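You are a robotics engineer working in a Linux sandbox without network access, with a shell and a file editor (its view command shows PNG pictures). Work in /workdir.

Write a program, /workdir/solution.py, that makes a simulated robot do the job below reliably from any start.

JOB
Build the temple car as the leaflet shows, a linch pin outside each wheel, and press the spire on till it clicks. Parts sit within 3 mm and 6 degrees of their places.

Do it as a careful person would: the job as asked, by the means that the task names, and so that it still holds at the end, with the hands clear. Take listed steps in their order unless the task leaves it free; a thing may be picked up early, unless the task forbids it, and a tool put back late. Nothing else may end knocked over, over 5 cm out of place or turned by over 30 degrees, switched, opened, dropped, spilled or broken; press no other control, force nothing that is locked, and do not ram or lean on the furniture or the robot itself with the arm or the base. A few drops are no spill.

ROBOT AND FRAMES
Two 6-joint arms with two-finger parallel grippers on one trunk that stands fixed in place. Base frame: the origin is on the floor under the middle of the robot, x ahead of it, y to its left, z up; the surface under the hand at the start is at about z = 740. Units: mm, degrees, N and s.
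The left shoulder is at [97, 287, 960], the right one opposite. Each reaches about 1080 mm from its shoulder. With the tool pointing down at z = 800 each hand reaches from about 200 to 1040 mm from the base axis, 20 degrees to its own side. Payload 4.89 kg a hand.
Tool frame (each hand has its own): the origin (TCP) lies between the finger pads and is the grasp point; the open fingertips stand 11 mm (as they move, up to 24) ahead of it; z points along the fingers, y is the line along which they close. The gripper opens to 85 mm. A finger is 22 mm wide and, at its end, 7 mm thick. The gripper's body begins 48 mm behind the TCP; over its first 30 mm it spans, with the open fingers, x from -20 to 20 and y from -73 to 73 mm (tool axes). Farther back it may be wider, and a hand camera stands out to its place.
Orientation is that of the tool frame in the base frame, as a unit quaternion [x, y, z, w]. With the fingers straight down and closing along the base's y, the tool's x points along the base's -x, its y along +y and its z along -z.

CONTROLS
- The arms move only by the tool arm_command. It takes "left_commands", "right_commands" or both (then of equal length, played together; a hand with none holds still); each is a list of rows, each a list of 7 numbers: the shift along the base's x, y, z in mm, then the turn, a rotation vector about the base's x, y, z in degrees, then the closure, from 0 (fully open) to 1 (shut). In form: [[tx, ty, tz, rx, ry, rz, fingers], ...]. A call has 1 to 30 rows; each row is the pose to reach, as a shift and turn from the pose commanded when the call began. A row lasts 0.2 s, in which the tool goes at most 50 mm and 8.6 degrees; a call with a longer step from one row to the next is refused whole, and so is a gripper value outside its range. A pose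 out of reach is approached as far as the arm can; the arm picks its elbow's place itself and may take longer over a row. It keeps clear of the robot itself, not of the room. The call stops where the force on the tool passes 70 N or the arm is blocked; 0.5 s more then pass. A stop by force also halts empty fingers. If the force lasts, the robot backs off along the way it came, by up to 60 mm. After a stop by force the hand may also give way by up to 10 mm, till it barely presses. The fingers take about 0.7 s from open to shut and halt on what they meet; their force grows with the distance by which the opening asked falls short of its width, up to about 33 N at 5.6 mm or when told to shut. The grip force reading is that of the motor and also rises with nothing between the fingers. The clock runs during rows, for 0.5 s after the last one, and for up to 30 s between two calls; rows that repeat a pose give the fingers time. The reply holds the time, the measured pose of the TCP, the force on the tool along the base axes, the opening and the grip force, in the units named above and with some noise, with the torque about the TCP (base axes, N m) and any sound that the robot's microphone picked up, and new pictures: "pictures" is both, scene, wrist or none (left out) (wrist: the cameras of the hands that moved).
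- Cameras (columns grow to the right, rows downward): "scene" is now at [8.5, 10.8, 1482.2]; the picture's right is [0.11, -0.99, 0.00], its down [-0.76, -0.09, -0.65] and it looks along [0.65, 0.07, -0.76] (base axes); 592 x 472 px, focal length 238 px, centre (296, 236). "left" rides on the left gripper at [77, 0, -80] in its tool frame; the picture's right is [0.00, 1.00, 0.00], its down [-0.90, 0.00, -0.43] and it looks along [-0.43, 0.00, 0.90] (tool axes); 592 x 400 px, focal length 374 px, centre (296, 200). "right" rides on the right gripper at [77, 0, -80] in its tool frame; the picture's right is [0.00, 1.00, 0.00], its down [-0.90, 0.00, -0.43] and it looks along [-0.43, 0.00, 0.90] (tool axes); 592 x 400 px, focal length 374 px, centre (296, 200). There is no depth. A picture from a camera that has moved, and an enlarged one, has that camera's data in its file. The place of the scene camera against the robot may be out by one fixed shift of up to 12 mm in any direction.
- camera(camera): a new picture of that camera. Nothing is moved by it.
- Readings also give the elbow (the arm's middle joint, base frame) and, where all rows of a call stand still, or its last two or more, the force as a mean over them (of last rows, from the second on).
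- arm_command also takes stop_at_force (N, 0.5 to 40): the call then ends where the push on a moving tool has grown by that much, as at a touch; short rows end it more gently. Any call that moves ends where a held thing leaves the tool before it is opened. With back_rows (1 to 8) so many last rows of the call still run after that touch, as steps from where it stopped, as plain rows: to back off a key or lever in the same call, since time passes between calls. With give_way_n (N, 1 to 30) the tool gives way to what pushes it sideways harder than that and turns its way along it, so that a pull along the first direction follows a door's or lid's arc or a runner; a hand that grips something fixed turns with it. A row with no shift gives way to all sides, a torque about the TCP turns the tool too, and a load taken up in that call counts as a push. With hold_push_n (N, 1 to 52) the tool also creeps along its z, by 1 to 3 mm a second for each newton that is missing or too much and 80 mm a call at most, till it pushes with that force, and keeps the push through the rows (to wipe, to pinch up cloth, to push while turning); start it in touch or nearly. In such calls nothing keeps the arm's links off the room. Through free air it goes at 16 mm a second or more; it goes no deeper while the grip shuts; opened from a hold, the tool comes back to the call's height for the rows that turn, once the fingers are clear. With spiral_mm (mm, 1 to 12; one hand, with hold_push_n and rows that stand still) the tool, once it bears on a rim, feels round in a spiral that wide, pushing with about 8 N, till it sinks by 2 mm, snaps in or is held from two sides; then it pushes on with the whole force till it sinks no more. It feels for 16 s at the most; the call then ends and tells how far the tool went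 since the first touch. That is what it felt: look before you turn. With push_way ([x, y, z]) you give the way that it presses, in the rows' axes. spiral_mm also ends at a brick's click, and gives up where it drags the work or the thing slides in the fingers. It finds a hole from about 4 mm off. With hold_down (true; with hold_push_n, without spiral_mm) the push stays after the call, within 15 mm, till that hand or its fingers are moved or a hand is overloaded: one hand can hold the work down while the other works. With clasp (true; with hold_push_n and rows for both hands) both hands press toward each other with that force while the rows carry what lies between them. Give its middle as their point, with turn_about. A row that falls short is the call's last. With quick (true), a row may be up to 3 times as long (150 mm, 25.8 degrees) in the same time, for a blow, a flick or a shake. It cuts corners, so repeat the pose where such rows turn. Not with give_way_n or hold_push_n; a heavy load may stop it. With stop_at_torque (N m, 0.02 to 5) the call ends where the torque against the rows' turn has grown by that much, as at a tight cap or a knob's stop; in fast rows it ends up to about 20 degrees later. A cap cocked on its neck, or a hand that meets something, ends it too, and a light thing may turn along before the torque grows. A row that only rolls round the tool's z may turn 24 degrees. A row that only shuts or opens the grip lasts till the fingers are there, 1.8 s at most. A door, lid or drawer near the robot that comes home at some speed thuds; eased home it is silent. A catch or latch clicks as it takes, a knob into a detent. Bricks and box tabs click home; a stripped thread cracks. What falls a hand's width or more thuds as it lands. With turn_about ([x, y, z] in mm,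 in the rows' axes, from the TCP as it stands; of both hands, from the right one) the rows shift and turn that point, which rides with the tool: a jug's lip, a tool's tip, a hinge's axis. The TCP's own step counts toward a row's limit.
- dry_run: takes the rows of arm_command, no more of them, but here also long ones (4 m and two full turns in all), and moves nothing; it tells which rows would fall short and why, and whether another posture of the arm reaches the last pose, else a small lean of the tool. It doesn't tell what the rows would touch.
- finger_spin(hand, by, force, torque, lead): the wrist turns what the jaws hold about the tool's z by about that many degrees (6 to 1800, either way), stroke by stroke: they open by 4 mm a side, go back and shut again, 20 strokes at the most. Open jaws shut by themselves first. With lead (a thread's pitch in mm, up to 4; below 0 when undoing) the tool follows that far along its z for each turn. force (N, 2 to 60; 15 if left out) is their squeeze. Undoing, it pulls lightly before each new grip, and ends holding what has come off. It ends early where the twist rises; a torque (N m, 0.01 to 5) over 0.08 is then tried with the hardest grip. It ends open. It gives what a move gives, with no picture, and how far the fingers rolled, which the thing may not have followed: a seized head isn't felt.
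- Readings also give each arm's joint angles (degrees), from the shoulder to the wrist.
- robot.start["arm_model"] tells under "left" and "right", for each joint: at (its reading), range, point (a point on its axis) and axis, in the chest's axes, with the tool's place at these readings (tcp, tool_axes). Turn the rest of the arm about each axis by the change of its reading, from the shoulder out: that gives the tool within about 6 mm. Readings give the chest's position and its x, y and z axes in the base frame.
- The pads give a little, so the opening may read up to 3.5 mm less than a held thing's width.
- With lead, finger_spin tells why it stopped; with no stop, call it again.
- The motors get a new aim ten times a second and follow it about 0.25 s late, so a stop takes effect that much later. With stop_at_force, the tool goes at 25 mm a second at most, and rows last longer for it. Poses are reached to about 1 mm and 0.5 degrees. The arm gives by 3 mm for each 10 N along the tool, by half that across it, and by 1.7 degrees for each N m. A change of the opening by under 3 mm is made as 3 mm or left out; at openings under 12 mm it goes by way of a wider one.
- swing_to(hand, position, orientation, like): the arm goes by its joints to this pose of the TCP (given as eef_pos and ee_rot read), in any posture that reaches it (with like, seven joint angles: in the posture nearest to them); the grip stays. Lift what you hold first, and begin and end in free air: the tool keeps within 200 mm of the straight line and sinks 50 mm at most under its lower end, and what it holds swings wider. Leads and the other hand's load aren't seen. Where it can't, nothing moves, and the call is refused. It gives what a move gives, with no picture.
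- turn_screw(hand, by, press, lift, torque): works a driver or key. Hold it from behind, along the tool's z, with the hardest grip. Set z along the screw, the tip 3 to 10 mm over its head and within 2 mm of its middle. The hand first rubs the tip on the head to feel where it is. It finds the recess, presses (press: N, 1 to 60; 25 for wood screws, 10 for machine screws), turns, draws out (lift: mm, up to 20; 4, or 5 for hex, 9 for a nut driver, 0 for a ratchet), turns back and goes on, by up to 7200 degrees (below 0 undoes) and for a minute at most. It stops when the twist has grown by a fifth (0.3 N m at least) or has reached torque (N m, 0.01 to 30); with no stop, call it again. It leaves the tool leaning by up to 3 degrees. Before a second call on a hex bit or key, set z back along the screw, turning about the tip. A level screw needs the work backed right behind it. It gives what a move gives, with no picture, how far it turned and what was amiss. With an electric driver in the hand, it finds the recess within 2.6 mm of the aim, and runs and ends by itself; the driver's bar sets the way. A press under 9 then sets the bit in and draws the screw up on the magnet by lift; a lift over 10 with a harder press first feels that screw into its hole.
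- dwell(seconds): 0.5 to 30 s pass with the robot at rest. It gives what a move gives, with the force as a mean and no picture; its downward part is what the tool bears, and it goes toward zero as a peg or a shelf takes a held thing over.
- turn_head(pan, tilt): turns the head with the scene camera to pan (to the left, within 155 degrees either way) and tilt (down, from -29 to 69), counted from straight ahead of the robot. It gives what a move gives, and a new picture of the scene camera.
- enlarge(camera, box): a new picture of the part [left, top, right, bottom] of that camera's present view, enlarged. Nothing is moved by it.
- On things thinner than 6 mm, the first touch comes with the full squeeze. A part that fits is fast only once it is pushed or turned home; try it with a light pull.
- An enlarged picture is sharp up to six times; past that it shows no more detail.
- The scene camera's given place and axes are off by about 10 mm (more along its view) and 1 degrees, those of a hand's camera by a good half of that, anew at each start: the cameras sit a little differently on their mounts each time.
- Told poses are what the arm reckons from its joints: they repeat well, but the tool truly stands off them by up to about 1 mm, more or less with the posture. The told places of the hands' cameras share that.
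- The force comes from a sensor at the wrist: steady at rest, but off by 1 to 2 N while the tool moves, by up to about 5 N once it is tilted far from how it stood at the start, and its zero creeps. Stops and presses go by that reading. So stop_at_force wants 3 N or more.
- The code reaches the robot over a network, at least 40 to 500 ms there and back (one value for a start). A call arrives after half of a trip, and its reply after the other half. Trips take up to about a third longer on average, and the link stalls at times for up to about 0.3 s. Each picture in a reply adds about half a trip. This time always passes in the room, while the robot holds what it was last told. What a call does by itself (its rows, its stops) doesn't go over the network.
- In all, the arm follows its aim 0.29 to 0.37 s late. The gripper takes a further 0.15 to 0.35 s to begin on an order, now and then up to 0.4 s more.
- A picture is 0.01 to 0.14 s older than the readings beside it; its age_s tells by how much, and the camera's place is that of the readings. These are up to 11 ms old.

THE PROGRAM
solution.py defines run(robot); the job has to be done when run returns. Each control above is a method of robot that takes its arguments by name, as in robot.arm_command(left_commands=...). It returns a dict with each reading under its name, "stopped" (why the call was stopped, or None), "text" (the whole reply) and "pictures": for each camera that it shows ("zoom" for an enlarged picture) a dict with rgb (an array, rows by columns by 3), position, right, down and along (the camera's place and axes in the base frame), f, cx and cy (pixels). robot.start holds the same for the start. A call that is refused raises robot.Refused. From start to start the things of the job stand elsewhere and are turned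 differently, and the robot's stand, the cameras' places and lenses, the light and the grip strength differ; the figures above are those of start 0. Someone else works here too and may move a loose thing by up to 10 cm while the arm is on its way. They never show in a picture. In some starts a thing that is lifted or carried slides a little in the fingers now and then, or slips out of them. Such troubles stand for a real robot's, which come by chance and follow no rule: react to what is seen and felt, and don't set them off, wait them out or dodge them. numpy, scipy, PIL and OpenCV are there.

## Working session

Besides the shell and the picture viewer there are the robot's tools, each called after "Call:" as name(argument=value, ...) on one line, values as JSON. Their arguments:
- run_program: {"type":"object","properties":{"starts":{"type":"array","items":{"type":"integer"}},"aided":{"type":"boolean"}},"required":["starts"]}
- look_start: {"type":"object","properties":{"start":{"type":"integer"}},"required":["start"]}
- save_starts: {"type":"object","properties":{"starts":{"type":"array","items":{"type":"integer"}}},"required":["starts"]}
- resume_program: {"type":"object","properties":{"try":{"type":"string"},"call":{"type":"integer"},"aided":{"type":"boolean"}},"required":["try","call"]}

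Start 0 reads:
clock: 0.0
left_eef_pos: [624.9, 440.2, 1013.7]
left_ee_rot: [0.0, 1.0, 0.0, 0.0]
left_ft_force: [-0.2, -0.1, 0.2]
left_ft_torque: [0.01, -0.03, 0.0]
left_grip_width: 85.2
left_grip_force: 0.0
left_joint angles: [-15.7, 10.4, 0.0, 97.8, 108.2, 90.0, -15.8]
left_elbow: [135.9, 434.0, 1378.1]
right_eef_pos: [545.6, -127.2, 1099.0]
right_ee_rot: [-0.001, 1.0, 0.0, 0.002]
right_ft_force: [-0.1, 0.0, 0.0]
right_ft_torque: [0.0, -0.02, 0.0]
right_grip_width: 85.2
right_grip_force: 0.0
right_joint angles: [17.5, 8.2, 0.0, 87.7, 96.0, 90.1, 17.3]
right_elbow: [115.9, -395.0, 1381.1]
chest position: [0.1, -0.0, 959.9]
chest axes: [[1.0, 0.0, 0.0], [0.0, 1.0, 0.0], [0.0, 0.0, 1.0]]
head pan, tilt: [6.5, 49.5]
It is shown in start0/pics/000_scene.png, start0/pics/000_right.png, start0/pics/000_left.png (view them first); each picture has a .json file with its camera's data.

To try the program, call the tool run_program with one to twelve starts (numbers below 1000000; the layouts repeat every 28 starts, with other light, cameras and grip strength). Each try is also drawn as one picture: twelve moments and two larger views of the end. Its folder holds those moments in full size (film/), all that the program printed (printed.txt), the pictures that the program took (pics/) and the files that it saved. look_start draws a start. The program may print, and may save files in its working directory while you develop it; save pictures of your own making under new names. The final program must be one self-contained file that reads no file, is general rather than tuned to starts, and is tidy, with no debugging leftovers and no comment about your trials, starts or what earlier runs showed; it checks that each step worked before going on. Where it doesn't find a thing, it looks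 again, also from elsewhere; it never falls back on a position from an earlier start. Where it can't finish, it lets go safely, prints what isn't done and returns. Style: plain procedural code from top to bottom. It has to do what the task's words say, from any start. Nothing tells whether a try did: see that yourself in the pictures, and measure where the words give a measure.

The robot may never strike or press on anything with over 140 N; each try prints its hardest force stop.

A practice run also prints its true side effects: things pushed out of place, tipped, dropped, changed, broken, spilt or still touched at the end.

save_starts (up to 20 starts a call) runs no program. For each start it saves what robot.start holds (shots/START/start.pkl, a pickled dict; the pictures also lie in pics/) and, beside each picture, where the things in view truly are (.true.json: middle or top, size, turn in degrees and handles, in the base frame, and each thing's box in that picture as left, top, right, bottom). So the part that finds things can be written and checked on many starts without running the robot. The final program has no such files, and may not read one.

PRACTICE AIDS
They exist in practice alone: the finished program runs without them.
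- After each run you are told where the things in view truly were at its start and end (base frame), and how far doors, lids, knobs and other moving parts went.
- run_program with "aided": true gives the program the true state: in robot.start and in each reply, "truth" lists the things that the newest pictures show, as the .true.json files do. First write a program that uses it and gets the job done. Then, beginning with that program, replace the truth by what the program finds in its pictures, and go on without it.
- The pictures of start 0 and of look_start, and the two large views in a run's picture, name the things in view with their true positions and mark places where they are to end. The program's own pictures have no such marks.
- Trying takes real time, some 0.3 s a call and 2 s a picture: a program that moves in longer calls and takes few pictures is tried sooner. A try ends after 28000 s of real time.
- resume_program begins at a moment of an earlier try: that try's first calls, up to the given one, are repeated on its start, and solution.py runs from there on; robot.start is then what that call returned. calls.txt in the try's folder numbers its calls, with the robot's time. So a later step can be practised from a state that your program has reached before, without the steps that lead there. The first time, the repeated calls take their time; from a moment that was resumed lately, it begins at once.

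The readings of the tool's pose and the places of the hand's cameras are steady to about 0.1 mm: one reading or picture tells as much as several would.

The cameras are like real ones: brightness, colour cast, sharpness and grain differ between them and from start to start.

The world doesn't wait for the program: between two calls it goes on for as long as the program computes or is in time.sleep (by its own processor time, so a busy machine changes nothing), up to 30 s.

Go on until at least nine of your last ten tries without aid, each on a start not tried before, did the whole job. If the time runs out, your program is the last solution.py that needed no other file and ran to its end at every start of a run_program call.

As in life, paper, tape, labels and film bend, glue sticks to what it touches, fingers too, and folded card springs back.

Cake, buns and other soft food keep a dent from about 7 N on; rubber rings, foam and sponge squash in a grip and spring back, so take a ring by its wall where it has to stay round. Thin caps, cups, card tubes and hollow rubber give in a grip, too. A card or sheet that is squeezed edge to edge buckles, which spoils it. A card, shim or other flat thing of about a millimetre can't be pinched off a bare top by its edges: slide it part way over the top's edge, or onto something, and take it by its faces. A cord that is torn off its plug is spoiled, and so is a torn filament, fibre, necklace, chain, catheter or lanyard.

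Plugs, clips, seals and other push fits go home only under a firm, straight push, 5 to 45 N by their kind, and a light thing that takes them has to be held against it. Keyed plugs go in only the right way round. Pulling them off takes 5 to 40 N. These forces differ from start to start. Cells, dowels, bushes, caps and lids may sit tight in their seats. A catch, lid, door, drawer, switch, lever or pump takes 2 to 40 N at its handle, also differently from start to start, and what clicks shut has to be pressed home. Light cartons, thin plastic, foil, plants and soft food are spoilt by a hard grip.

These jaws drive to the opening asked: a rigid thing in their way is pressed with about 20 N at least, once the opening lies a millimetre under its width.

```bash
cd /workdir; ls -laR . | head -50; nproc; free -g; python3 -c "import cv2, numpy, scipy; print(cv2.__version__, numpy.__version__, scipy.__version__)"; cat start0/pics/*.json
```

```text
.:
total 16
drwxr-xr-x  4 agent agent 4096 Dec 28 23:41 .
drwxr-xr-x 22 root  root  4096 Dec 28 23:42 ..
drwxr-xr-x  2 agent agent 4096 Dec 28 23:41 pics
drwxr-xr-x  3 agent agent 4096 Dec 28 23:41 start0

./pics:
total 8
drwxr-xr-x 2 agent agent 4096 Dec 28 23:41 .
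drwxr-xr-x 4 agent agent 4096 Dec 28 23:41 ..

./start0:
total 12
drwxr-xr-x 3 agent agent 4096 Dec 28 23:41 .
drwxr-xr-x 4 agent agent 4096 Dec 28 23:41 ..
drwxr-xr-x 2 agent agent 4096 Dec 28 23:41 pics

./start0/pics:
total 1120
drwxr-xr-x 2 agent agent   4096 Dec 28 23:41 .
drwxr-xr-x 3 agent agent   4096 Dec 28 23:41 ..
-rw-r--r-- 1 agent agent    191 Jan  1  1970 000_left.json
-rw-r--r-- 1 agent agent 351636 Jan  1  1970 000_left.png
-rw-r--r-- 1 agent agent    195 Jan  1  1970 000_right.json
-rw-r--r-- 1 agent agent 322587 Jan  1  1970 000_right.png
-rw-r--r-- 1 agent agent    190 Jan  1  1970 000_scene.json
-rw-r--r-- 1 agent agent 449275 Jan  1  1970 000_scene.png
2
               total        used        free      shared  buff/cache   available
Mem:               3           0           3           0           0           3
Swap:              0           0           0
4.12.0 2.3.5 1.16.1
{"position": [547.3, 440.3, 1093.1], "right": [-0.0001, 1.0, -0.0006], "down": [0.9028, 0.0003, 0.43], "along": [0.43, -0.0005, -0.9028], "f": 374.0, "cx": 296.0, "cy": 200.0, "age_s": 0.033}{"position": [468.5, -126.9, 1179.5], "right": [-0.0032, 1.0, -0.0007], "down": [0.9014, 0.0033, 0.4328], "along": [0.4328, 0.0007, -0.9014], "f": 374.0, "cx": 296.0, "cy": 200.0, "age_s": 0.026}{"position": [8.5, 10.8, 1482.2], "right": [0.1138, -0.9935, 0.0], "down": [-0.7551, -0.0865, -0.6499], "along": [0.6456, 0.074, -0.76], "f": 237.9, "cx": 296.0, "cy": 236.0, "age_s": 0.037}
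```

View /workdir/start0/pics/000_scene.png

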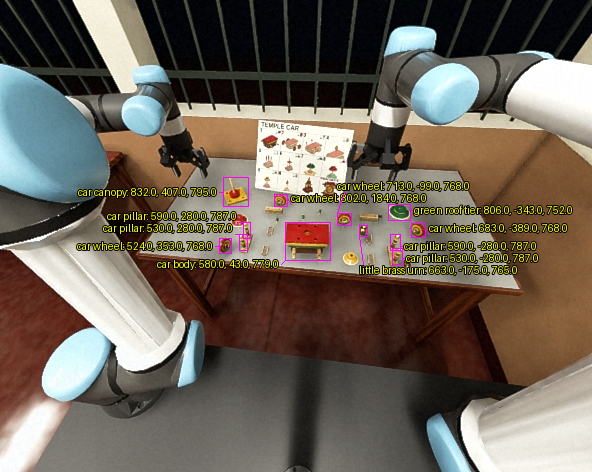

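View /workdir/start0/pics/000_right.png

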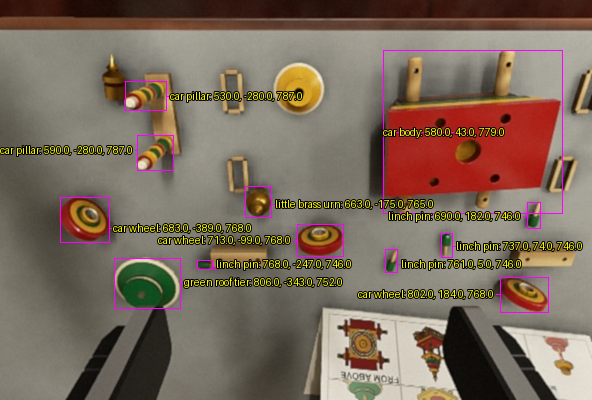

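View /workdir/start0/pics/000_left.png

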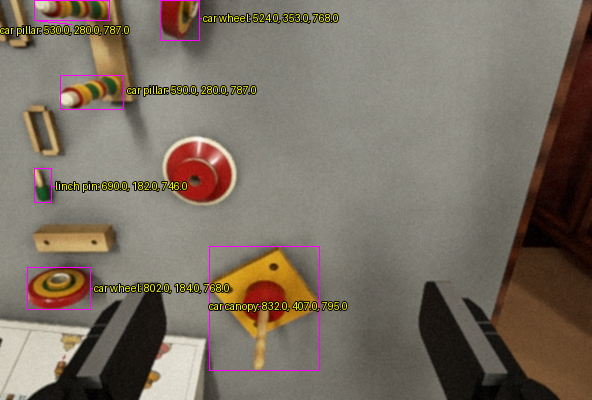

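Call:
save_starts(starts=[0,1,2,3,4,5,6,7,8,9,10,11,12,13])

```text
shots/0: start.pkl, pics/000_scene.true.json, pics/000_right.true.json, pics/000_left.true.json
shots/1: start.pkl, pics/000_scene.true.json, pics/000_right.true.json, pics/000_left.true.json
shots/2: start.pkl, pics/000_scene.true.json, pics/000_right.true.json, pics/000_left.true.json
shots/3: start.pkl, pics/000_scene.true.json, pics/000_right.true.json, pics/000_left.true.json
shots/4: start.pkl, pics/000_scene.true.json, pics/000_right.true.json, pics/000_left.true.json
shots/5: start.pkl, pics/000_scene.true.json, pics/000_right.true.json, pics/000_left.true.json
shots/6: start.pkl, pics/000_scene.true.json, pics/000_right.true.json, pics/000_left.true.json
shots/7: start.pkl, pics/000_scene.true.json, pics/000_right.true.json, pics/000_left.true.json
shots/8: start.pkl, pics/000_scene.true.json, pics/000_right.true.json, pics/000_left.true.json
shots/9: start.pkl, pics/000_scene.true.json, pics/000_right.true.json, pics/000_left.true.json
shots/10: start.pkl, pics/000_scene.true.json, pics/000_right.true.json, pics/000_left.true.json
shots/11: start.pkl, pics/000_scene.true.json, pics/000_right.true.json, pics/000_left.true.json
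shots/12: start.pkl, pics/000_scene.true.json, pics/000_right.true.json, pics/000_left.true.json
shots/13: start.pkl, pics/000_scene.true.json, pics/000_right.true.json, pics/000_left.true.json
```

Call:
look_start(start=1)

```text
clock: 0.0
left_eef_pos: [519.1, 211.4, 1111.0]
left_ee_rot: [0.0, 1.0, 0.0, 0.0]
left_ft_force: [-0.1, 0.0, 0.0]
left_ft_torque: [0.0, -0.01, 0.0]
left_grip_width: 85.2
left_grip_force: 0.1
left_joint angles: [9.0, -0.6, 0.0, 95.3, 94.7, 90.0, 9.0]
left_elbow: [54.1, 414.0, 1384.9]
right_eef_pos: [644.5, -224.0, 1098.4]
right_ee_rot: [0.0, 1.0, 0.0, 0.0]
right_ft_force: [0.0, 0.0, 0.0]
right_ft_torque: [0.0, 0.0, 0.0]
right_grip_width: 85.2
right_grip_force: 0.0
right_joint angles: [6.0, 15.1, 0.0, 79.3, 94.5, 90.0, 6.0]
right_elbow: [169.0, -400.9, 1369.9]
chest position: [-0.0, 0.1, 960.0]
chest axes: [[1.0, 0.0, 0.0], [0.0, 1.0, 0.0], [0.0, 0.0, 1.0]]
head pan, tilt: [1.0, 48.3]
pictures: runs/002_start1/pics/000_scene.png, runs/002_start1/pics/000_right.png, runs/002_start1/pics/000_left.png
```

```bash
cd /workdir; cat shots/0/pics/000_scene.true.json | python3 -c "
import json,sys
d=json.load(sys.stdin)
print(type(d))
if isinstance(d,dict):
    for k,v in d.items():
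        if isinstance(v,list):
            print(k)
            for x in v: print('  ',x)
        else: print(k,v)
else:
    for x in d: print(x)
"; python3 -c "
import pickle
d=pickle.load(open('shots/0/start.pkl','rb'))
for k,v in d.items():
    if k=='pictures': print({a:list(b.keys()) for a,b in v.items()})
    else: print(k,v)
"
```

```text
<class 'dict'>
time_s 0.0
things
   {'name': 'car body', 'centre': [580.0, 43.0, 779.0], 'size': [176.0, 162.0, 78.0], 'yaw': -176.0, 'tilt': 0, 'foot_top_z': [740.0, 818.0], 'box': [285, 222, 330, 260]}
   {'name': 'car wheel', 'centre': [802.0, 184.0, 768.0], 'size': [22.0, 57.0, 57.0], 'yaw': -12.0, 'tilt': 0, 'foot_top_z': [740.0, 797.0], 'box': [274, 194, 287, 206]}
   {'name': 'linch pin', 'centre': [761.0, 5.0, 746.0], 'size': [12.0, 12.0, 35.0], 'yaw': 79.0, 'tilt': 90, 'foot_top_z': [740.0, 752.0]}
   {'name': 'car pillar', 'centre': [530.0, 280.0, 787.0], 'size': [16.0, 16.0, 90.0], 'yaw': -90.0, 'tilt': 0, 'foot_top_z': [742.0, 832.0], 'box': [239, 234, 247, 250]}
   {'name': 'car wheel', 'centre': [524.0, 353.0, 768.0], 'size': [22.0, 57.0, 57.0], 'yaw': 70.0, 'tilt': 0, 'foot_top_z': [740.0, 797.0], 'box': [219, 238, 231, 253]}
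   {'name': 'linch pin', 'centre': [690.0, 182.0, 746.0], 'size': [12.0, 12.0, 35.0], 'yaw': 90.0, 'tilt': 90, 'foot_top_z': [740.0, 752.0]}
   {'name': 'car pillar', 'centre': [590.0, 280.0, 787.0], 'size': [16.0, 16.0, 90.0], 'yaw': -90.0, 'tilt': 0, 'foot_top_z': [742.0, 832.0], 'box': [243, 222, 250, 238]}
   {'name': 'car wheel', 'centre': [713.0, -99.0, 768.0], 'size': [22.0, 57.0, 57.0], 'yaw': 6.0, 'tilt': 0, 'foot_top_z': [740.0, 797.0], 'box': [337, 213, 351, 225]}
   {'name': 'linch pin', 'centre': [737.0, 74.0, 746.0], 'size': [12.0, 12.0, 35.0], 'yaw': -85.0, 'tilt': 90, 'foot_top_z': [740.0, 752.0]}
   {'name': 'car pillar', 'centre': [530.0, -280.0, 787.0], 'size': [16.0, 16.0, 90.0], 'yaw': -90.0, 'tilt': 0, 'foot_top_z': [742.0, 832.0], 'box': [392, 248, 402, 264]}
   {'name': 'car wheel', 'centre': [683.0, -389.0, 768.0], 'size': [22.0, 57.0, 57.0], 'yaw': -53.0, 'tilt': 0, 'foot_top_z': [740.0, 797.0], 'box': [411, 223, 425, 237]}
   {'name': 'linch pin', 'centre': [768.0, -247.0, 746.0], 'size': [12.0, 12.0, 35.0], 'yaw': -3.0, 'tilt': 90, 'foot_top_z': [740.0, 752.0]}
   {'name': 'car pillar', 'centre': [590.0, -280.0, 787.0], 'size': [16.0, 16.0, 90.0], 'yaw': -90.0, 'tilt': 0, 'foot_top_z': [742.0, 832.0], 'box': [390, 234, 400, 250]}
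   {'name': 'little brass urn', 'centre': [663.0, -175.0, 765.0], 'size': [32.0, 32.0, 51.0], 'yaw': 16.0, 'tilt': 0, 'foot_top_z': [740.0, 791.0], 'box': [359, 225, 367, 236]}
   {'name': 'car canopy', 'centre': [832.0, 407.0, 795.0], 'size': [94.0, 94.0, 111.0], 'yaw': -59.0, 'tilt': 0, 'foot_top_z': [740.0, 851.0], 'box': [223, 177, 248, 206]}
   {'name': 'green roof tier', 'centre': [806.0, -343.0, 752.0], 'size': [89.0, 89.0, 24.0], 'yaw': 169.0, 'tilt': 0, 'foot_top_z': [740.0, 764.0], 'box': [388, 204, 410, 220]}
stopped None
text clock: 0.0
left_eef_pos: [624.9, 440.2, 1013.7]
left_ee_rot: [0.0, 1.0, 0.0, 0.0]
left_ft_force: [-0.2, -0.1, 0.2]
left_ft_torque: [0.01, -0.03, 0.0]
left_grip_width: 85.2
left_grip_force: 0.0
left_joint angles: [-15.7, 10.4, 0.0, 97.8, 108.2, 90.0, -15.8]
left_elbow: [135.9, 434.0, 1378.1]
right_eef_pos: [545.6, -127.2, 1099.0]
right_ee_rot: [-0.001, 1.0, 0.0, 0.002]
right_ft_force: [-0.1, 0.0, 0.0]
right_ft_torque: [0.0, -0.02, 0.0]
right_grip_width: 85.2
right_grip_force: 0.0
right_joint angles: [17.5, 8.2, 0.0, 87.7, 96.0, 90.1, 17.3]
right_elbow: [115.9, -395.0, 1381.1]
chest position: [0.1, -0.0, 959.9]
chest axes: [[1.0, 0.0, 0.0], [0.0, 1.0, 0.0], [0.0, 0.0, 1.0]]
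head pan, tilt: [6.5, 49.5]
clock 0.0
left_eef_pos [624.9, 440.2, 1013.7]
left_ee_rot [0.0, 1.0, 0.0, 0.0]
left_ft_force [-0.2, -0.1, 0.2]
left_ft_torque [0.01, -0.03, 0.0]
left_grip_width 85.2
left_grip_force 0.0
left_joint angles [-15.7, 10.4, 0.0, 97.8, 108.2, 90.0, -15.8]
left_elbow [135.9, 434.0, 1378.1]
right_eef_pos [545.6, -127.2, 1099.0]
right_ee_rot [-0.001, 1.0, 0.0, 0.002]
right_ft_force [-0.1, 0.0, 0.0]
right_ft_torque [0.0, -0.02, 0.0]
right_grip_width 85.2
right_grip_force 0.0
right_joint angles [17.5, 8.2, 0.0, 87.7, 96.0, 90.1, 17.3]
right_elbow [115.9, -395.0, 1381.1]
chest position [0.1, -0.0, 959.9]
chest axes [[1.0, 0.0, 0.0], [0.0, 1.0, 0.0], [0.0, 0.0, 1.0]]
head pan, tilt [6.5, 49.5]
{'scene': ['position', 'right', 'down', 'along', 'f', 'cx', 'cy', 'age_s', 'rgb'], 'right': ['position', 'right', 'down', 'along', 'f', 'cx', 'cy', 'age_s', 'rgb'], 'left': ['position', 'right', 'down', 'along', 'f', 'cx', 'cy', 'age_s', 'rgb']}
arm_model {'left': {'at': [-15.75, 10.38, 0.01, 97.78, 108.16, 90.01, -15.78], 'range': [[-170.0, 170.0], [-95.0, 112.0], [0.0, 0.0], [2.0, 164.0], [-66.0, 273.0], [-170.0, 170.0], [-175.0, 175.0]], 'point': [[60.0, 420.0, 0.0], [97.5, 287.2, 0.0], [97.5, 287.2, 0.0], [135.6, 434.1, 418.0], [494.1, 535.1, 295.9], [528.6, 412.9, 295.9], [624.8, 440.1, 195.9]], 'axis': [[0.0, 0.0, -1.0], [-0.2714, 0.9625, 0.0], [0.0, 0.0, 0.0], [-0.2714, 0.9625, 0.0], [0.2714, -0.9625, 0.0], [0.9625, 0.2714, 0.0], [0.0, -0.0001, 1.0]], 'slides': [False, False, False, False, False, False, False], 'tcp': [624.8, 440.1, 53.8], 'tool_axes': [[-1.0, 0.0005, 0.0], [0.0005, 1.0, 0.0001], [0.0, 0.0001, -1.0]]}, 'right': {'at': [17.46, 8.17, 0.0, 87.67, 96.0, 90.08, 17.31], 'range': [[-170.0, 170.0], [-95.0, 112.0], [0.0, 0.0], [2.0, 164.0], [-66.0, 273.0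], [-170.0, 170.0], [-175.0, 175.0]], 'point': [[60.0, -420.0, 0.0], [18.6, -288.4, 0.0], [18.6, -288.4, 0.0], [115.5, -395.2, 420.7], [487.5, -278.2, 380.8], [449.4, -157.1, 380.8], [545.2, -127.1, 281.1]], 'axis': [[0.0, 0.0, 1.0], [-0.3, 0.9539, 0.0], [0.0, 0.0, 0.0], [-0.3, 0.9539, 0.0], [0.3, -0.9539, 0.0], [-0.9539, -0.3, -0.0028], [0.0031, -0.0005, -1.0]], 'slides': [False, False, False, False, False, False, False], 'tcp': [545.6, -127.2, 139.0], 'tool_axes': [[-1.0, -0.0025, -0.0031], [-0.0025, 1.0, -0.0005], [0.0031, -0.0005, -1.0]]}}
```

View /workdir/runs/002_start1/pics/000_scene.png

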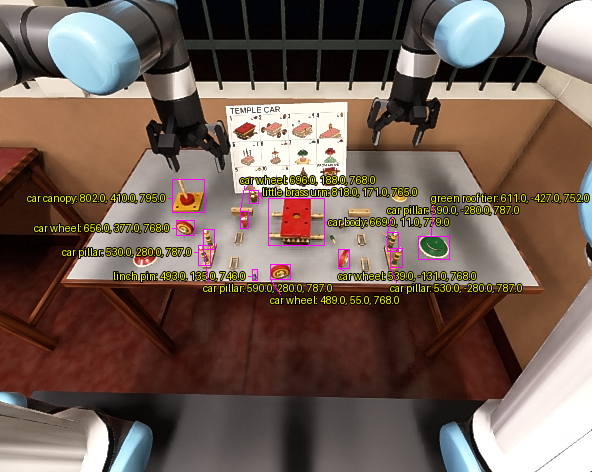

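```bash
cd /workdir; cat > solution.py <<'EOF'
import numpy as np, cv2, json
def run(robot):
    s = robot.start
    print(json.dumps(s.get('truth'), indent=0)[:6000])
    boxes = [[220,98,355,200],[228,112,292,152],[288,112,352,152],[228,148,292,196],[288,148,352,196],[228,112,262,146],[258,112,292,146],[286,112,320,146],[314,112,348,146],
      [230,145,264,175],[258,145,292,175],[286,145,320,175],[314,145,348,175],[120,170,300,290],[280,170,460,290],[255,190,340,255]]
    for b in boxes:
        r = robot.enlarge(camera='scene', box=b)
        print(b, {k:(v['rgb'].shape, v['f'], v['cx'], v['cy']) for k,v in r['pictures'].items()}, r['text'])
EOF
```

```text
(no output)
```

Call:
run_program(starts=[1], aided=true)

```text
start 1: the program ran to its end; ended at 4 s after 16 calls; force stops 0; side effects: none; picture: runs/003_start1/film.png
truly, at the start (base frame, mm): car body middle [669.0, 11.0, 779.0], turned -92.0 degrees; car wheel middle [656.0, 377.0, 768.0], turned -11.0 degrees; linch pin middle [631.0, -108.0, 746.0], turned 111.0 degrees; car pillar middle [530.0, 280.0, 787.0], turned -90.0 degrees; car wheel middle [696.0, 188.0, 768.0], turned -80.0 degrees; linch pin middle [493.0, 135.0, 746.0], turned -72.0 degrees; car pillar middle [590.0, 280.0, 787.0], turned -90.0 degrees; car wheel middle [539.0, -131.0, 768.0], turned -118.0 degrees; linch pin middle [650.0, -284.0, 746.0], turned -43.0 degrees; car pillar middle [530.0, -280.0, 787.0], turned -90.0 degrees; car wheel middle [489.0, 55.0, 768.0], turned 13.0 degrees; linch pin middle [824.0, 4.0, 746.0], turned -28.0 degrees; car pillar middle [590.0, -280.0, 787.0], turned -90.0 degrees; little brass urn middle [818.0, 171.0, 765.0], turned -13.0 degrees; car canopy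 middle [802.0, 410.0, 795.0], turned -88.0 degrees; green roof tier middle [611.0, -427.0, 752.0], turned -105.0 degrees
truly, at the end (base frame, mm): car body middle [669.0, 11.0, 779.0], turned -92.0 degrees; car wheel middle [656.0, 377.0, 768.0], turned -11.0 degrees; linch pin middle [631.0, -108.0, 746.0], turned 111.0 degrees; car pillar middle [530.0, 280.0, 787.0], turned -90.0 degrees; car wheel middle [696.0, 188.0, 768.0], turned -80.0 degrees; linch pin middle [493.0, 135.0, 746.0], turned -72.0 degrees; car pillar middle [590.0, 280.0, 787.0], turned -90.0 degrees; car wheel middle [539.0, -131.0, 768.0], turned -118.0 degrees; linch pin middle [650.0, -284.0, 746.0], turned -43.0 degrees; car pillar middle [530.0, -280.0, 787.0], turned -90.0 degrees; car wheel middle [489.0, 55.0, 768.0], turned 13.0 degrees; linch pin middle [824.0, 4.0, 746.0], turned -28.0 degrees; car pillar middle [590.0, -280.0, 787.0], turned -90.0 degrees; little brass urn middle [818.0, 171.0, 765.0], turned -13.0 degrees; car canopy middle [802.0, 410.0, 795.0], turned -88.0 degrees; green roof tier middle [611.0, -427.0, 752.0], turned -105.0 degrees
,
"foot_top_z": [
740.0,
752.0
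]
},
{
"name": "car pillar",
"centre": [
590.0,
-280.0,
787.0
],
"size": [
16.0,
16.0,
90.0
],
"yaw": -90.0,
"tilt": 0,
"foot_top_z": [
742.0,
832.0
]
},
{
"name": "little brass urn",
"centre": [
818.0,
171.0,
765.0
],
"size": [
32.0,
32.0,
51.0
],
"yaw": -13.0,
"tilt": 0,
"foot_top_z": [
740.0,
791.0
]
},
{
"name": "car canopy",
"centre": [
802.0,
410.0,
795.0
],
"size": [
94.0,
94.0,
111.0
],
"yaw": -88.0,
"tilt": 0,
"foot_top_z": [
740.0,
851.0
]
},
{
"name": "green roof tier",
"centre": [
611.0,
-427.0,
752.0
],
"size": [
89.0,
89.0,
24.0
],
"yaw": -105.0,
"tilt": 0,
"foot_top_z": [
740.0,
764.0
]
}
]
[220, 98, 355, 200] {'zoom': ((472, 592, 3), 1273.0, 333.3, 617.5)} 4.39 times; it has an f, cx and cy of its own
[228, 112, 292, 152] {'zoom': ((472, 592, 3), 2685.2, 629.0, 1198.0)} 9.25 times; it has an f, cx and cy of its own
[288, 112, 352, 152] {'zoom': ((472, 592, 3), 2685.2, 74.0, 1198.0)} 9.25 times; it has an f, cx and cy of its own
[228, 148, 292, 196] {'zoom': ((472, 592, 3), 2685.2, 629.0, 828.0)} 9.25 times; it has an f, cx and cy of its own
[288, 148, 352, 196] {'zoom': ((472, 592, 3), 2685.2, 74.0, 828.0)} 9.25 times; it has an f, cx and cy of its own
[228, 112, 262, 146] {'zoom': ((472, 592, 3), 4030.0, 1004.0, 1721.4)} 13.88 times; it has an f, cx and cy of its own
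[258, 112, 292, 146] {'zoom': ((472, 592, 3), 4030.0, 587.5, 1721.4)} 13.88 times; it has an f, cx and cy of its own
[286, 112, 320, 146] {'zoom': ((472, 592, 3), 4030.0, 198.8, 1721.4)} 13.88 times; it has an f, cx and cy of its own
[314, 112, 348, 146] {'zoom': ((472, 592, 3), 4030.0, -189.9, 1721.4)} 13.88 times; it has an f, cx and cy of its own
[230, 145, 264, 175] {'zoom': ((472, 592, 3), 4567.3, 1066.9, 1431.7)} 15.73 times; it has an f, cx and cy of its own
[258, 145, 292, 175] {'zoom': ((472, 592, 3), 4567.3, 626.4, 1431.7)} 15.73 times; it has an f, cx and cy of its own
[286, 145, 320, 175] {'zoom': ((472, 592, 3), 4567.3, 185.9, 1431.7)} 15.73 times; it has an f, cx and cy of its own
[314, 145, 348, 175] {'zoom': ((472, 592, 3), 4567.3, -254.7, 1431.7)} 15.73 times; it has an f, cx and cy of its own
[120, 170, 300, 290] {'zoom': ((472, 592, 3), 954.7, 578.8, 255.7)} 3.29 times; it has an f, cx and cy of its own
[280, 170, 460, 290] {'zoom': ((472, 592, 3), 954.7, 52.6, 255.7)} 3.29 times; it has an f, cx and cy of its own
[255, 190, 340, 255] {'zoom': ((472, 592, 3), 2021.8, 285.6, 330.0)} 6.96 times; it has an f, cx and cy of its own
```

```bash
cd /workdir; ls runs/003_start1 runs/003_start1/pics
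```

```text
runs/003_start1:
calls.txt
film
film.png
pics
printed.txt
solution.py

runs/003_start1/pics:
000_left.json
000_left.png
000_right.json
000_right.png
000_scene.json
000_scene.png
001_zoom.json
001_zoom.png
002_zoom.json
002_zoom.png
003_zoom.json
003_zoom.png
004_zoom.json
004_zoom.png
005_zoom.json
005_zoom.png
006_zoom.json
006_zoom.png
007_zoom.json
007_zoom.png
008_zoom.json
008_zoom.png
009_zoom.json
009_zoom.png
010_zoom.json
010_zoom.png
011_zoom.json
011_zoom.png
012_zoom.json
012_zoom.png
013_zoom.json
013_zoom.png
014_zoom.json
014_zoom.png
015_zoom.json
015_zoom.png
016_zoom.json
016_zoom.png
```

View /workdir/runs/003_start1/pics/001_zoom.png

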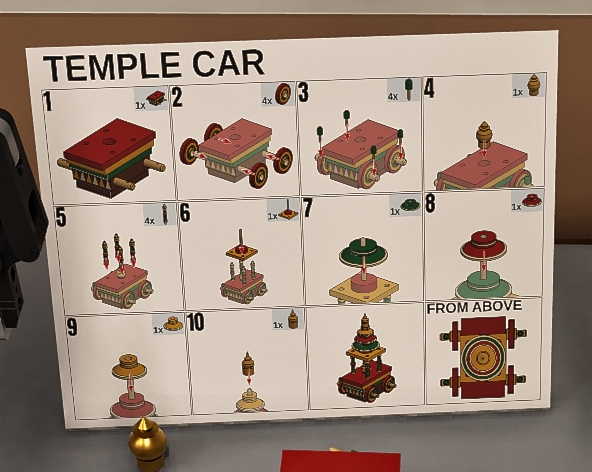

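```bash
cd /workdir; mkdir -p tmp; cat > mont.py <<'EOF'
import sys, cv2, numpy as np
def mont(files, out, cols=2, scale=1.0):
    ims=[cv2.imread(f) for f in files]
    h=max(i.shape[0] for i in ims); w=max(i.shape[1] for i in ims)
    rows=(len(ims)+cols-1)//cols
    M=np.zeros((rows*h,cols*w,3),np.uint8)
    for k,i in enumerate(ims):
        M[(k//cols)*h:(k//cols)*h+i.shape[0],(k%cols)*w:(k%cols)*w+i.shape[1]]=i
    if scale!=1: M=cv2.resize(M,None,fx=scale,fy=scale,interpolation=cv2.INTER_AREA if scale<1 else cv2.INTER_CUBIC)
    cv2.imwrite(out,M)
if __name__=='__main__':
    mont(sys.argv[4:], sys.argv[1], int(sys.argv[2]), float(sys.argv[3]))
EOF
python3 mont.py tmp/a.png 2 1 runs/003_start1/pics/00[2-5]_zoom.png; python3 mont.py tmp/b.png 2 1 runs/003_start1/pics/01[4-6]_zoom.png
```

```text
(no output)
```

View /workdir/tmp/a.png

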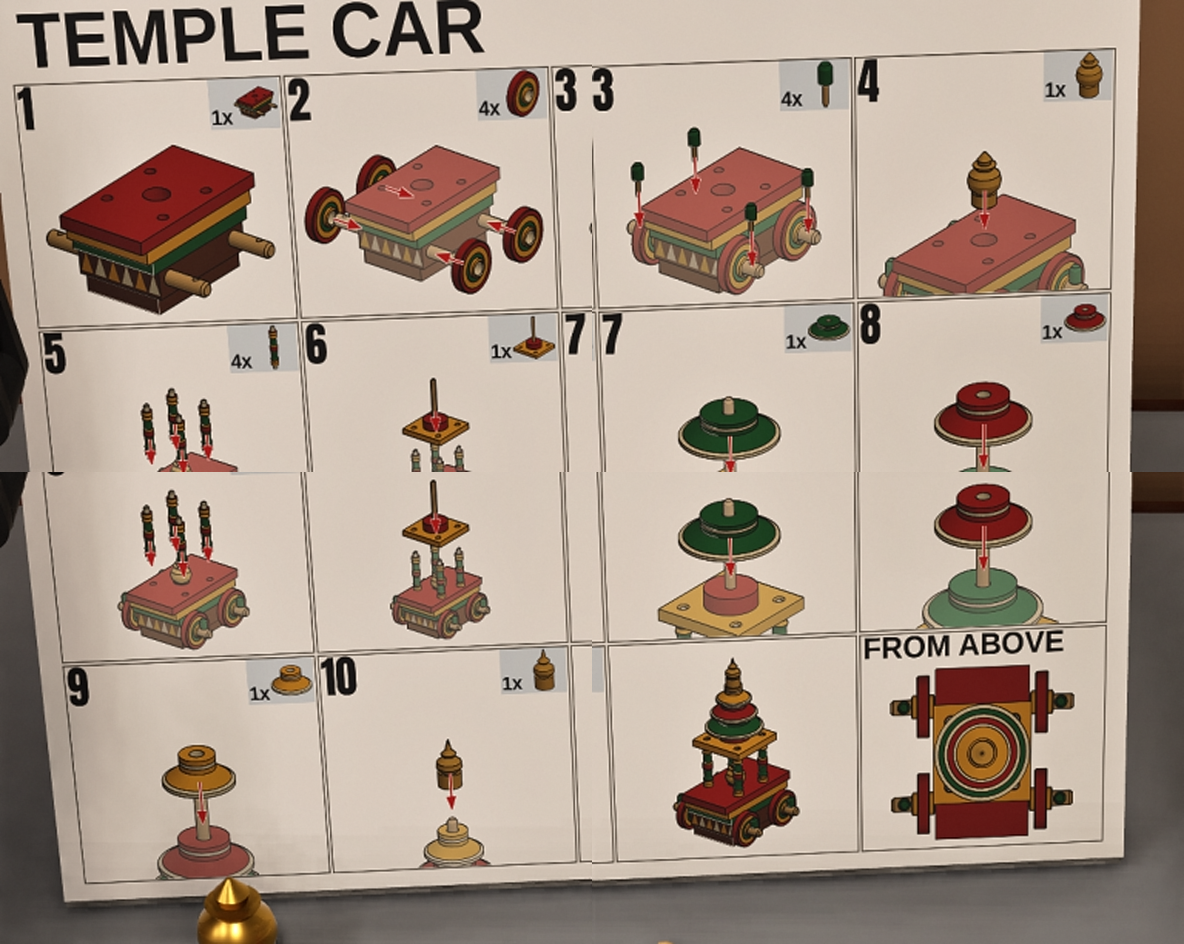

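View /workdir/tmp/b.png

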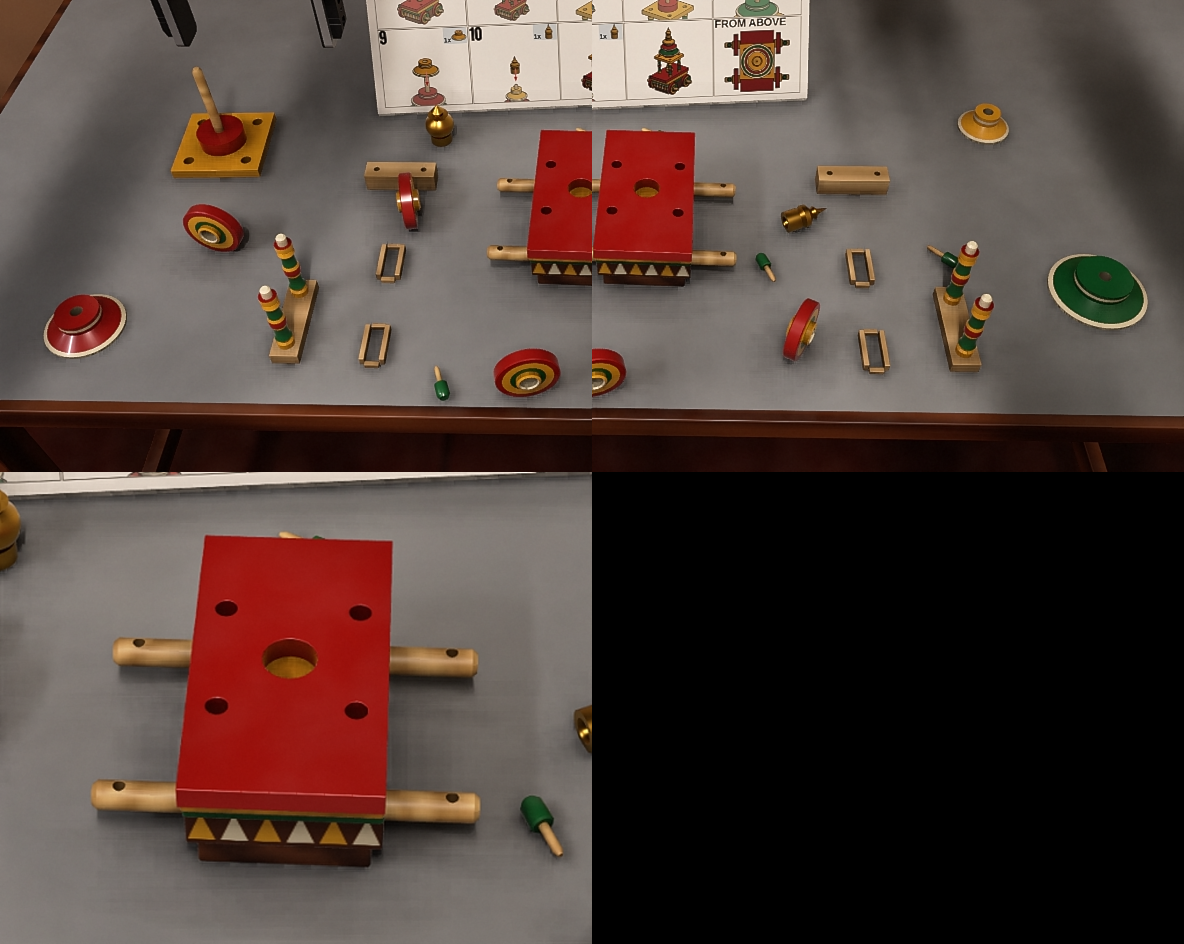

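```bash
cd /workdir; cat > showtruth.py <<'EOF'
import json,sys,glob
for s in range(14):
    seen={}
    for c in ['scene','left','right']:
        d=json.load(open(f'shots/{s}/pics/000_{c}.true.json'))
        for t in d['things']:
            seen[(t['name'],tuple(t['centre']))]=t
    print('start',s)
    by={}
    for t in seen.values(): by.setdefault(t['name'],[]).append(t)
    for n,l in by.items():
        print('   ',n, l[0]['size'], [(tuple(int(v) for v in t['centre']),int(t['yaw']),t['tilt']) for t in l])
EOF
python3 showtruth.py | sed 's/\.0//g'; python3 - <<'EOF'
import pickle
for s in range(14):
    d=pickle.load(open(f'/workdir/shots/{s}/start.pkl','rb'))
    p=d['pictures']
    print(s,d['left_eef_pos'],d['right_eef_pos'],d['chest position'],d['head pan, tilt'],[ (k,round(v['f']),v['rgb'].shape) for k,v in p.items()], p['scene']['position'], d['arm_model']['left']['point'][0])
EOF
```

```text
start 0
    car body [176, 162, 78] [((580, 43, 779), -176, 0)]
    car wheel [22, 57, 57] [((802, 184, 768), -12, 0), ((524, 353, 768), 70, 0), ((713, -99, 768), 6, 0), ((683, -389, 768), -53, 0)]
    linch pin [12, 12, 35] [((761, 5, 746), 79, 90), ((690, 182, 746), 90, 90), ((737, 74, 746), -85, 90), ((768, -247, 746), -3, 90)]
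    car pillar [16, 16, 90] [((530, 280, 787), -90, 0), ((590, 280, 787), -90, 0), ((530, -280, 787), -90, 0), ((590, -280, 787), -90, 0)]
    little brass urn [32, 32, 51] [((663, -175, 765), 16, 0)]
    car canopy [94, 94, 111] [((832, 407, 795), -59, 0)]
    green roof tier [89, 89, 24] [((806, -343, 752), 169, 0)]
start 1
    car body [176, 162, 78] [((669, 11, 779), -92, 0)]
    car wheel [22, 57, 57] [((656, 377, 768), -11, 0), ((696, 188, 768), -80, 0), ((539, -131, 768), -118, 0), ((489, 55, 768), 13, 0)]
    linch pin [12, 12, 35] [((631, -108, 746), 111, 90), ((493, 135, 746), -72, 90), ((650, -284, 746), -43, 90), ((824, 4, 746), -28, 90)]
    car pillar [16, 16, 90] [((530, 280, 787), -90, 0), ((590, 280, 787), -90, 0), ((530, -280, 787), -90, 0), ((590, -280, 787), -90, 0)]
    little brass urn [32, 32, 51] [((818, 171, 765), -13, 0)]
    car canopy [94, 94, 111] [((802, 410, 795), -88, 0)]
    green roof tier [89, 89, 24] [((611, -427, 752), -105, 0)]
start 2
    car body [176, 162, 78] [((735, 12, 779), -19, 0)]
    car wheel [22, 57, 57] [((750, 167, 769), 11, 2), ((903, 153, 768), 142, 0), ((810, -182, 768), -91, 0), ((636, -233, 768), 103, 0)]
    linch pin [12, 12, 35] [((567, 42, 746), 58, 90), ((779, 433, 746), -47, 90), ((911, -69, 746), -20, 90), ((758, -284, 746), -67, 90)]
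    car pillar [16, 16, 90] [((630, 280, 787), -90, 0), ((690, 280, 787), -90, 0), ((630, -280, 787), -90, 0), ((690, -280, 787), -90, 0)]
    little brass urn [32, 32, 51] [((808, 171, 765), 95, 0)]
    car canopy [94, 94, 111] [((812, 305, 795), 127, 0)]
    green roof tier [89, 89, 24] [((878, -301, 752), 174, 0)]
start 3
    car body [176, 162, 78] [((673, 74, 779), 179, 0)]
    car wheel [22, 57, 57] [((525, 390, 768), -105, 0), ((790, 188, 768), -87, 0), ((770, -222, 768), -76, 0), ((674, -397, 768), 9, 0)]
    linch pin [12, 12, 35] [((729, -45, 746), 160, 90), ((540, 142, 746), -148, 90), ((676, -157, 746), -1, 90), ((634, -92, 746), -69, 90)]
    car pillar [16, 16, 90] [((530, 330, 787), -90, 0), ((590, 330, 787), -90, 0), ((530, -230, 787), -90, 0), ((590, -230, 787), -90, 0)]
    little brass urn [32, 32, 51] [((724, 245, 766), 48, 1)]
    car canopy [94, 94, 111] [((880, 424, 795), 7, 0)]
    green roof tier [89, 89, 24] [((803, -327, 752), 48, 0)]
start 4
    car body [176, 162, 78] [((633, 36, 779), -7, 0)]
    car wheel [22, 57, 57] [((532, 301, 768), -62, 0), ((780, -54, 768), -133, 0), ((695, -362, 768), -101, 0), ((660, -171, 768), 161, 0)]
    linch pin [12, 12, 35] [((503, 9, 746), -125, 90), ((747, 226, 746), 69, 90), ((619, -421, 746), 52, 90), ((544, -92, 746), 14, 90)]
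    car pillar [16, 16, 90] [((530, 230, 787), -90, 0), ((590, 230, 787), -90, 0), ((530, -330, 787), -90, 0), ((590, -330, 787), -90, 0)]
    little brass urn [32, 32, 51] [((491, -57, 765), 32, 0)]
    car canopy [94, 94, 111] [((662, 375, 795), -34, 0)]
    green roof tier [89, 89, 24] [((869, -353, 752), -75, 0)]
start 5
    car body [176, 162, 78] [((735, -25, 779), 10, 0)]
    car wheel [22, 57, 57] [((593, 168, 768), -35, 0), ((891, 217, 768), 21, 0), ((641, -208, 768), 106, 0), ((917, -487, 768), 58, 0)]
    linch pin [12, 12, 35] [((814, 227, 746), -92, 90), ((712, 285, 746), 47, 90), ((666, -385, 746), 119, 90), ((918, -391, 746), -163, 90)]
    car pillar [16, 16, 90] [((630, 230, 787), -90, 0), ((690, 230, 787), -90, 0), ((630, -330, 787), -90, 0), ((690, -330, 787), -90, 0)]
    little brass urn [32, 32, 51] [((598, -42, 765), 83, 0)]
    car canopy [94, 94, 111] [((925, 316, 795), 86, 0)]
    green roof tier [89, 89, 24] [((788, -352, 752), 136, 0)]
start 6
    car body [176, 162, 78] [((841, -94, 779), 13, 0)]
    car wheel [22, 57, 57] [((691, -140, 768), -127, 0), ((726, 96, 769), -58, 2), ((696, -606, 768), 122, 0), ((1007, -79, 768), -3, 0)]
    linch pin [12, 12, 35] [((836, 47, 746), -152, 90), ((827, -334, 746), 117, 90), ((809, -487, 746), -103, 90)]
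    car pillar [16, 16, 90] [((680, 180, 787), -90, 0), ((740, 180, 787), -90, 0), ((680, -380, 787), -90, 0), ((740, -380, 787), -90, 0)]
    little brass urn [32, 32, 51] [((652, -42, 765), 113, 0)]
    car canopy [94, 94, 111] [((932, 225, 795), -95, 0)]
    green roof tier [89, 89, 24] [((960, -436, 752), -115, 0)]
    red roof tier [71, 71, 24] [((799, 321, 752), 90, 0)]
start 7
    car body [176, 162, 78] [((702, -5, 779), 90, 0)]
    car wheel [22, 57, 57] [((487, -179, 768), -147, 0), ((827, 336, 768), 97, 0), ((534, -29, 768), -30, 0), ((610, -192, 768), -53, 0)]
    linch pin [12, 12, 35] [((633, 229, 746), 13, 90), ((589, 33, 746), -123, 90), ((746, -176, 746), 111, 90), ((704, -347, 746), 63, 90)]
    car pillar [16, 16, 90] [((530, 180, 787), -90, 0), ((590, 180, 787), -90, 0), ((530, -380, 787), -90, 0), ((590, -380, 787), -90, 0)]
    little brass urn [32, 32, 51] [((530, -248, 765), -21, 0)]
    car canopy [94, 94, 111] [((782, 214, 795), -30, 0)]
    green roof tier [89, 89, 24] [((532, -527, 752), 99, 0)]
start 8
    car body [176, 162, 78] [((780, -57, 779), -92, 0)]
    car wheel [22, 57, 57] [((667, 154, 768), -166, 0), ((882, 93, 768), -119, 0), ((695, -386, 768), 139, 0), ((720, -205, 768), 25, 0)]
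    linch pin [12, 12, 35] [((736, 348, 746), 94, 90), ((653, 36, 746), -67, 90), ((739, 98, 746), 173, 90), ((902, -143, 746), 13, 90)]
    car pillar [16, 16, 90] [((630, 230, 787), -90, 0), ((690, 230, 787), -90, 0), ((630, -330, 787), -90, 0), ((690, -330, 787), -90, 0)]
    little brass urn [32, 32, 51] [((655, -44, 765), 9, 0)]
    car canopy [94, 94, 111] [((843, 306, 795), 175, 0)]
    green roof tier [89, 89, 24] [((883, -437, 752), 87, 0)]
start 9
    car body [176, 162, 78] [((757, -9, 779), 103, 0)]
    car wheel [22, 57, 57] [((830, 306, 768), -178, 0), ((691, 238, 768), -131, 0), ((752, -243, 768), 5, 0), ((755, -405, 768), -52, 0)]
    linch pin [12, 12, 35] [((815, 118, 746), 83, 90), ((739, 181, 746), 116, 90), ((685, -295, 746), 127, 90), ((619, -204, 747), 52, 93)]
    car pillar [16, 16, 90] [((580, 280, 787), -90, 0), ((640, 280, 787), -90, 0), ((580, -280, 787), -90, 0), ((640, -280, 787), -90, 0)]
    little brass urn [32, 32, 51] [((554, 110, 765), -177, 0)]
    car canopy [94, 94, 111] [((787, 421, 795), 51, 0)]
    green roof tier [89, 89, 24] [((607, -380, 752), 96, 0)]
start 10
    car body [176, 162, 78] [((710, -21, 779), 80, 0)]
    car wheel [22, 57, 57] [((629, 345, 768), -27, 0), ((861, 212, 768), -130, 0), ((670, -172, 768), 14, 0), ((540, -29, 768), -91, 0)]
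    linch pin [12, 12, 35] [((722, 313, 746), 142, 90), ((786, 137, 746), 77, 90), ((921, -335, 746), -150, 90), ((529, -77, 746), 135, 90)]
    car pillar [16, 16, 90] [((530, 230, 787), -90, 0), ((590, 230, 787), -90, 0), ((530, -330, 787), -90, 0), ((590, -330, 787), -90, 0)]
    little brass urn [32, 32, 51] [((714, 123, 765), -51, 0)]
    car canopy [94, 94, 111] [((827, 344, 795), 37, 0)]
    green roof tier [89, 89, 24] [((788, -448, 752), -3, 0)]
start 11
    car body [176, 162, 78] [((664, -62, 779), 93, 0)]
    car wheel [22, 57, 57] [((793, 62, 768), 23, 0), ((617, 99, 768), -34, 0), ((770, -381, 768), -135, 0), ((644, -239, 769), 86, 2)]
    linch pin [12, 12, 35] [((734, -204, 746), 84, 90), ((637, 379, 746), -105, 90), ((590, -402, 746), -12, 90), ((805, -6, 746), 178, 90)]
    car pillar [16, 16, 90] [((580, 230, 787), -90, 0), ((640, 230, 787), -90, 0), ((580, -330, 787), -90, 0), ((640, -330, 787), -90, 0)]
    little brass urn [32, 32, 51] [((702, 76, 765), 159, 0)]
    car canopy [94, 94, 111] [((836, 306, 795), -14, 0)]
    green roof tier [89, 89, 24] [((743, -506, 752), -73, 0)]
start 12
    car body [176, 162, 78] [((706, -109, 779), -85, 0)]
    car wheel [22, 57, 57] [((603, 27, 768), -80, 0), ((737, 27, 768), 94, 0), ((644, -327, 768), 85, 0), ((533, -231, 768), -81, 0)]
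    linch pin [12, 12, 35] [((784, 89, 746), 37, 90), ((539, 21, 746), 32, 90), ((764, -245, 746), -176, 90), ((584, -455, 746), 81, 90)]
    car pillar [16, 16, 90] [((530, 180, 787), -90, 0), ((590, 180, 787), -90, 0), ((530, -380, 787), -90, 0), ((590, -380, 787), -90, 0)]
    little brass urn [32, 32, 51] [((540, -171, 765), -6, 0)]
    car canopy [94, 94, 111] [((705, 283, 795), 175, 0)]
    green roof tier [89, 89, 24] [((779, -408, 752), 85, 0)]
start 13
    car body [176, 162, 78] [((619, -16, 779), -92, 0)]
    car wheel [22, 57, 57] [((636, 177, 768), 167, 0), ((531, 157, 768), -100, 0), ((559, -344, 768), 106, 0), ((615, -469, 768), 61, 0)]
    car pillar [16, 16, 90] [((480, 280, 787), -90, 0), ((540, 280, 787), -90, 0), ((480, -280, 787), -90, 0), ((540, -280, 787), -90, 0)]
    linch pin [12, 12, 35] [((497, -20, 746), -158, 90), ((486, -96, 746), -28, 90)]
    little brass urn [32, 32, 51] [((664, 339, 765), -141, 0)]
    car canopy [94, 94, 111] [((838, 360, 795), 92, 0)]
    green roof tier [89, 89, 24] [((679, -328, 752), 152, 0)]
    red roof tier [71, 71, 24] [((494, 354, 752), -21, 0)]
    yellow roof tier [54, 54, 24] [((824, -277, 752), -68, 0)]
0 [624.9, 440.2, 1013.7] [545.6, -127.2, 1099.0] [0.1, -0.0, 959.9] [6.5, 49.5] [('scene', 238, (472, 592, 3)), ('right', 374, (400, 592, 3)), ('left', 374, (400, 592, 3))] [   8.5   10.8 1482.2] [60.0, 420.0, 0.0]
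1 [519.1, 211.4, 1111.0] [644.5, -224.0, 1098.4] [-0.0, 0.1, 960.0] [1.0, 48.3] [('scene', 290, (472, 592, 3)), ('right', 374, (400, 592, 3)), ('left', 374, (400, 592, 3))] [  10.5    1.8 1484.1] [60.0, 420.0, 0.0]
2 [615.2, 245.0, 1092.7] [550.3, -251.4, 1032.0] [-0.3, 0.0, 960.0] [2.0, 45.2] [('scene', 280, (472, 592, 3)), ('right', 374, (400, 592, 3)), ('left', 374, (400, 592, 3))] [  14.2    3.5 1489.4] [60.0, 420.0, 0.0]
3 [576.0, 329.8, 1051.5] [546.3, -125.9, 1082.9] [-0.0, 0.1, 960.1] [-3.6, 38.2] [('scene', 242, (472, 592, 3)), ('right', 374, (400, 592, 3)), ('left', 374, (400, 592, 3))] [  21.3   -6.8 1502.2] [60.0, 420.0, 0.0]
4 [522.4, 203.2, 1052.0] [617.4, -340.1, 1057.0] [-0.0, 0.1, 960.0] [-5.8, 42.6] [('scene', 298, (472, 592, 3)), ('right', 374, (400, 592, 3)), ('left', 374, (400, 592, 3))] [  16.6  -10.4 1494.2] [60.0, 420.0, 0.0]
5 [642.3, 259.7, 1109.5] [549.7, -295.6, 1103.7] [0.1, -0.1, 960.0] [4.0, 45.3] [('scene', 220, (472, 592, 3)), ('right', 374, (400, 592, 3)), ('left', 374, (400, 592, 3))] [  13.9    6.9 1489.3] [60.0, 420.0, 0.0]
6 [581.4, 244.0, 1044.0] [512.5, -318.0, 1085.5] [0.1, -0.0, 959.9] [-7.2, 36.9] [('scene', 269, (472, 592, 3)), ('right', 374, (400, 592, 3)), ('left', 374, (400, 592, 3))] [  21.7  -13.7 1504.6] [60.0, 420.0, 0.0]
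7 [678.8, 283.5, 1063.3] [535.4, -165.7, 1098.1] [-0.1, 0.1, 959.9] [-7.9, 48.8] [('scene', 298, (472, 592, 3)), ('right', 374, (400, 592, 3)), ('left', 374, (400, 592, 3))] [   9.   -13.2 1483.3] [60.0, 420.0, 0.0]
8 [583.2, 301.0, 1057.9] [535.4, -166.1, 1095.3] [-0.1, -0.1, 960.1] [-1.0, 43.8] [('scene', 229, (472, 592, 3)), ('right', 374, (400, 592, 3)), ('left', 374, (400, 592, 3))] [  15.8   -1.8 1491.9] [60.0, 420.0, 0.0]
9 [677.0, 308.0, 1025.5] [601.2, -308.9, 1055.7] [-0.1, -0.1, 960.1] [-0.7, 47.0] [('scene', 264, (472, 592, 3)), ('right', 374, (400, 592, 3)), ('left', 374, (400, 592, 3))] [ 1.2100e+01 -1.2000e+00  1.4863e+03] [60.0, 420.0, 0.0]
10 [538.5, 155.3, 1122.2] [686.0, -281.7, 1042.4] [-0.1, 0.1, 960.1] [-5.3, 46.4] [('scene', 290, (472, 592, 3)), ('right', 374, (400, 592, 3)), ('left', 374, (400, 592, 3))] [  12.4   -9.1 1487.4] [60.0, 420.0, 0.0]
11 [545.9, 126.9, 1109.4] [667.8, -357.0, 1075.0] [0.1, -0.1, 960.2] [-2.0, 44.7] [('scene', 271, (472, 592, 3)), ('right', 374, (400, 592, 3)), ('left', 374, (400, 592, 3))] [  14.7   -3.6 1490.4] [60.0, 420.0, 0.0]
12 [611.8, 179.0, 1051.8] [651.1, -428.8, 1107.8] [0.1, 0.0, 960.1] [-3.9, 48.7] [('scene', 244, (472, 592, 3)), ('right', 374, (400, 592, 3)), ('left', 374, (400, 592, 3))] [   9.9   -6.5 1483.5] [60.0, 420.0, 0.0]
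13 [686.7, 261.0, 1023.5] [529.6, -182.2, 1116.8] [0.0, -0.0, 960.0] [0.2, 48.0] [('scene', 262, (472, 592, 3)), ('right', 374, (400, 592, 3)), ('left', 374, (400, 592, 3))] [1.0900e+01 3.0000e-01 1.4847e+03] [60.0, 420.0, 0.0]
```

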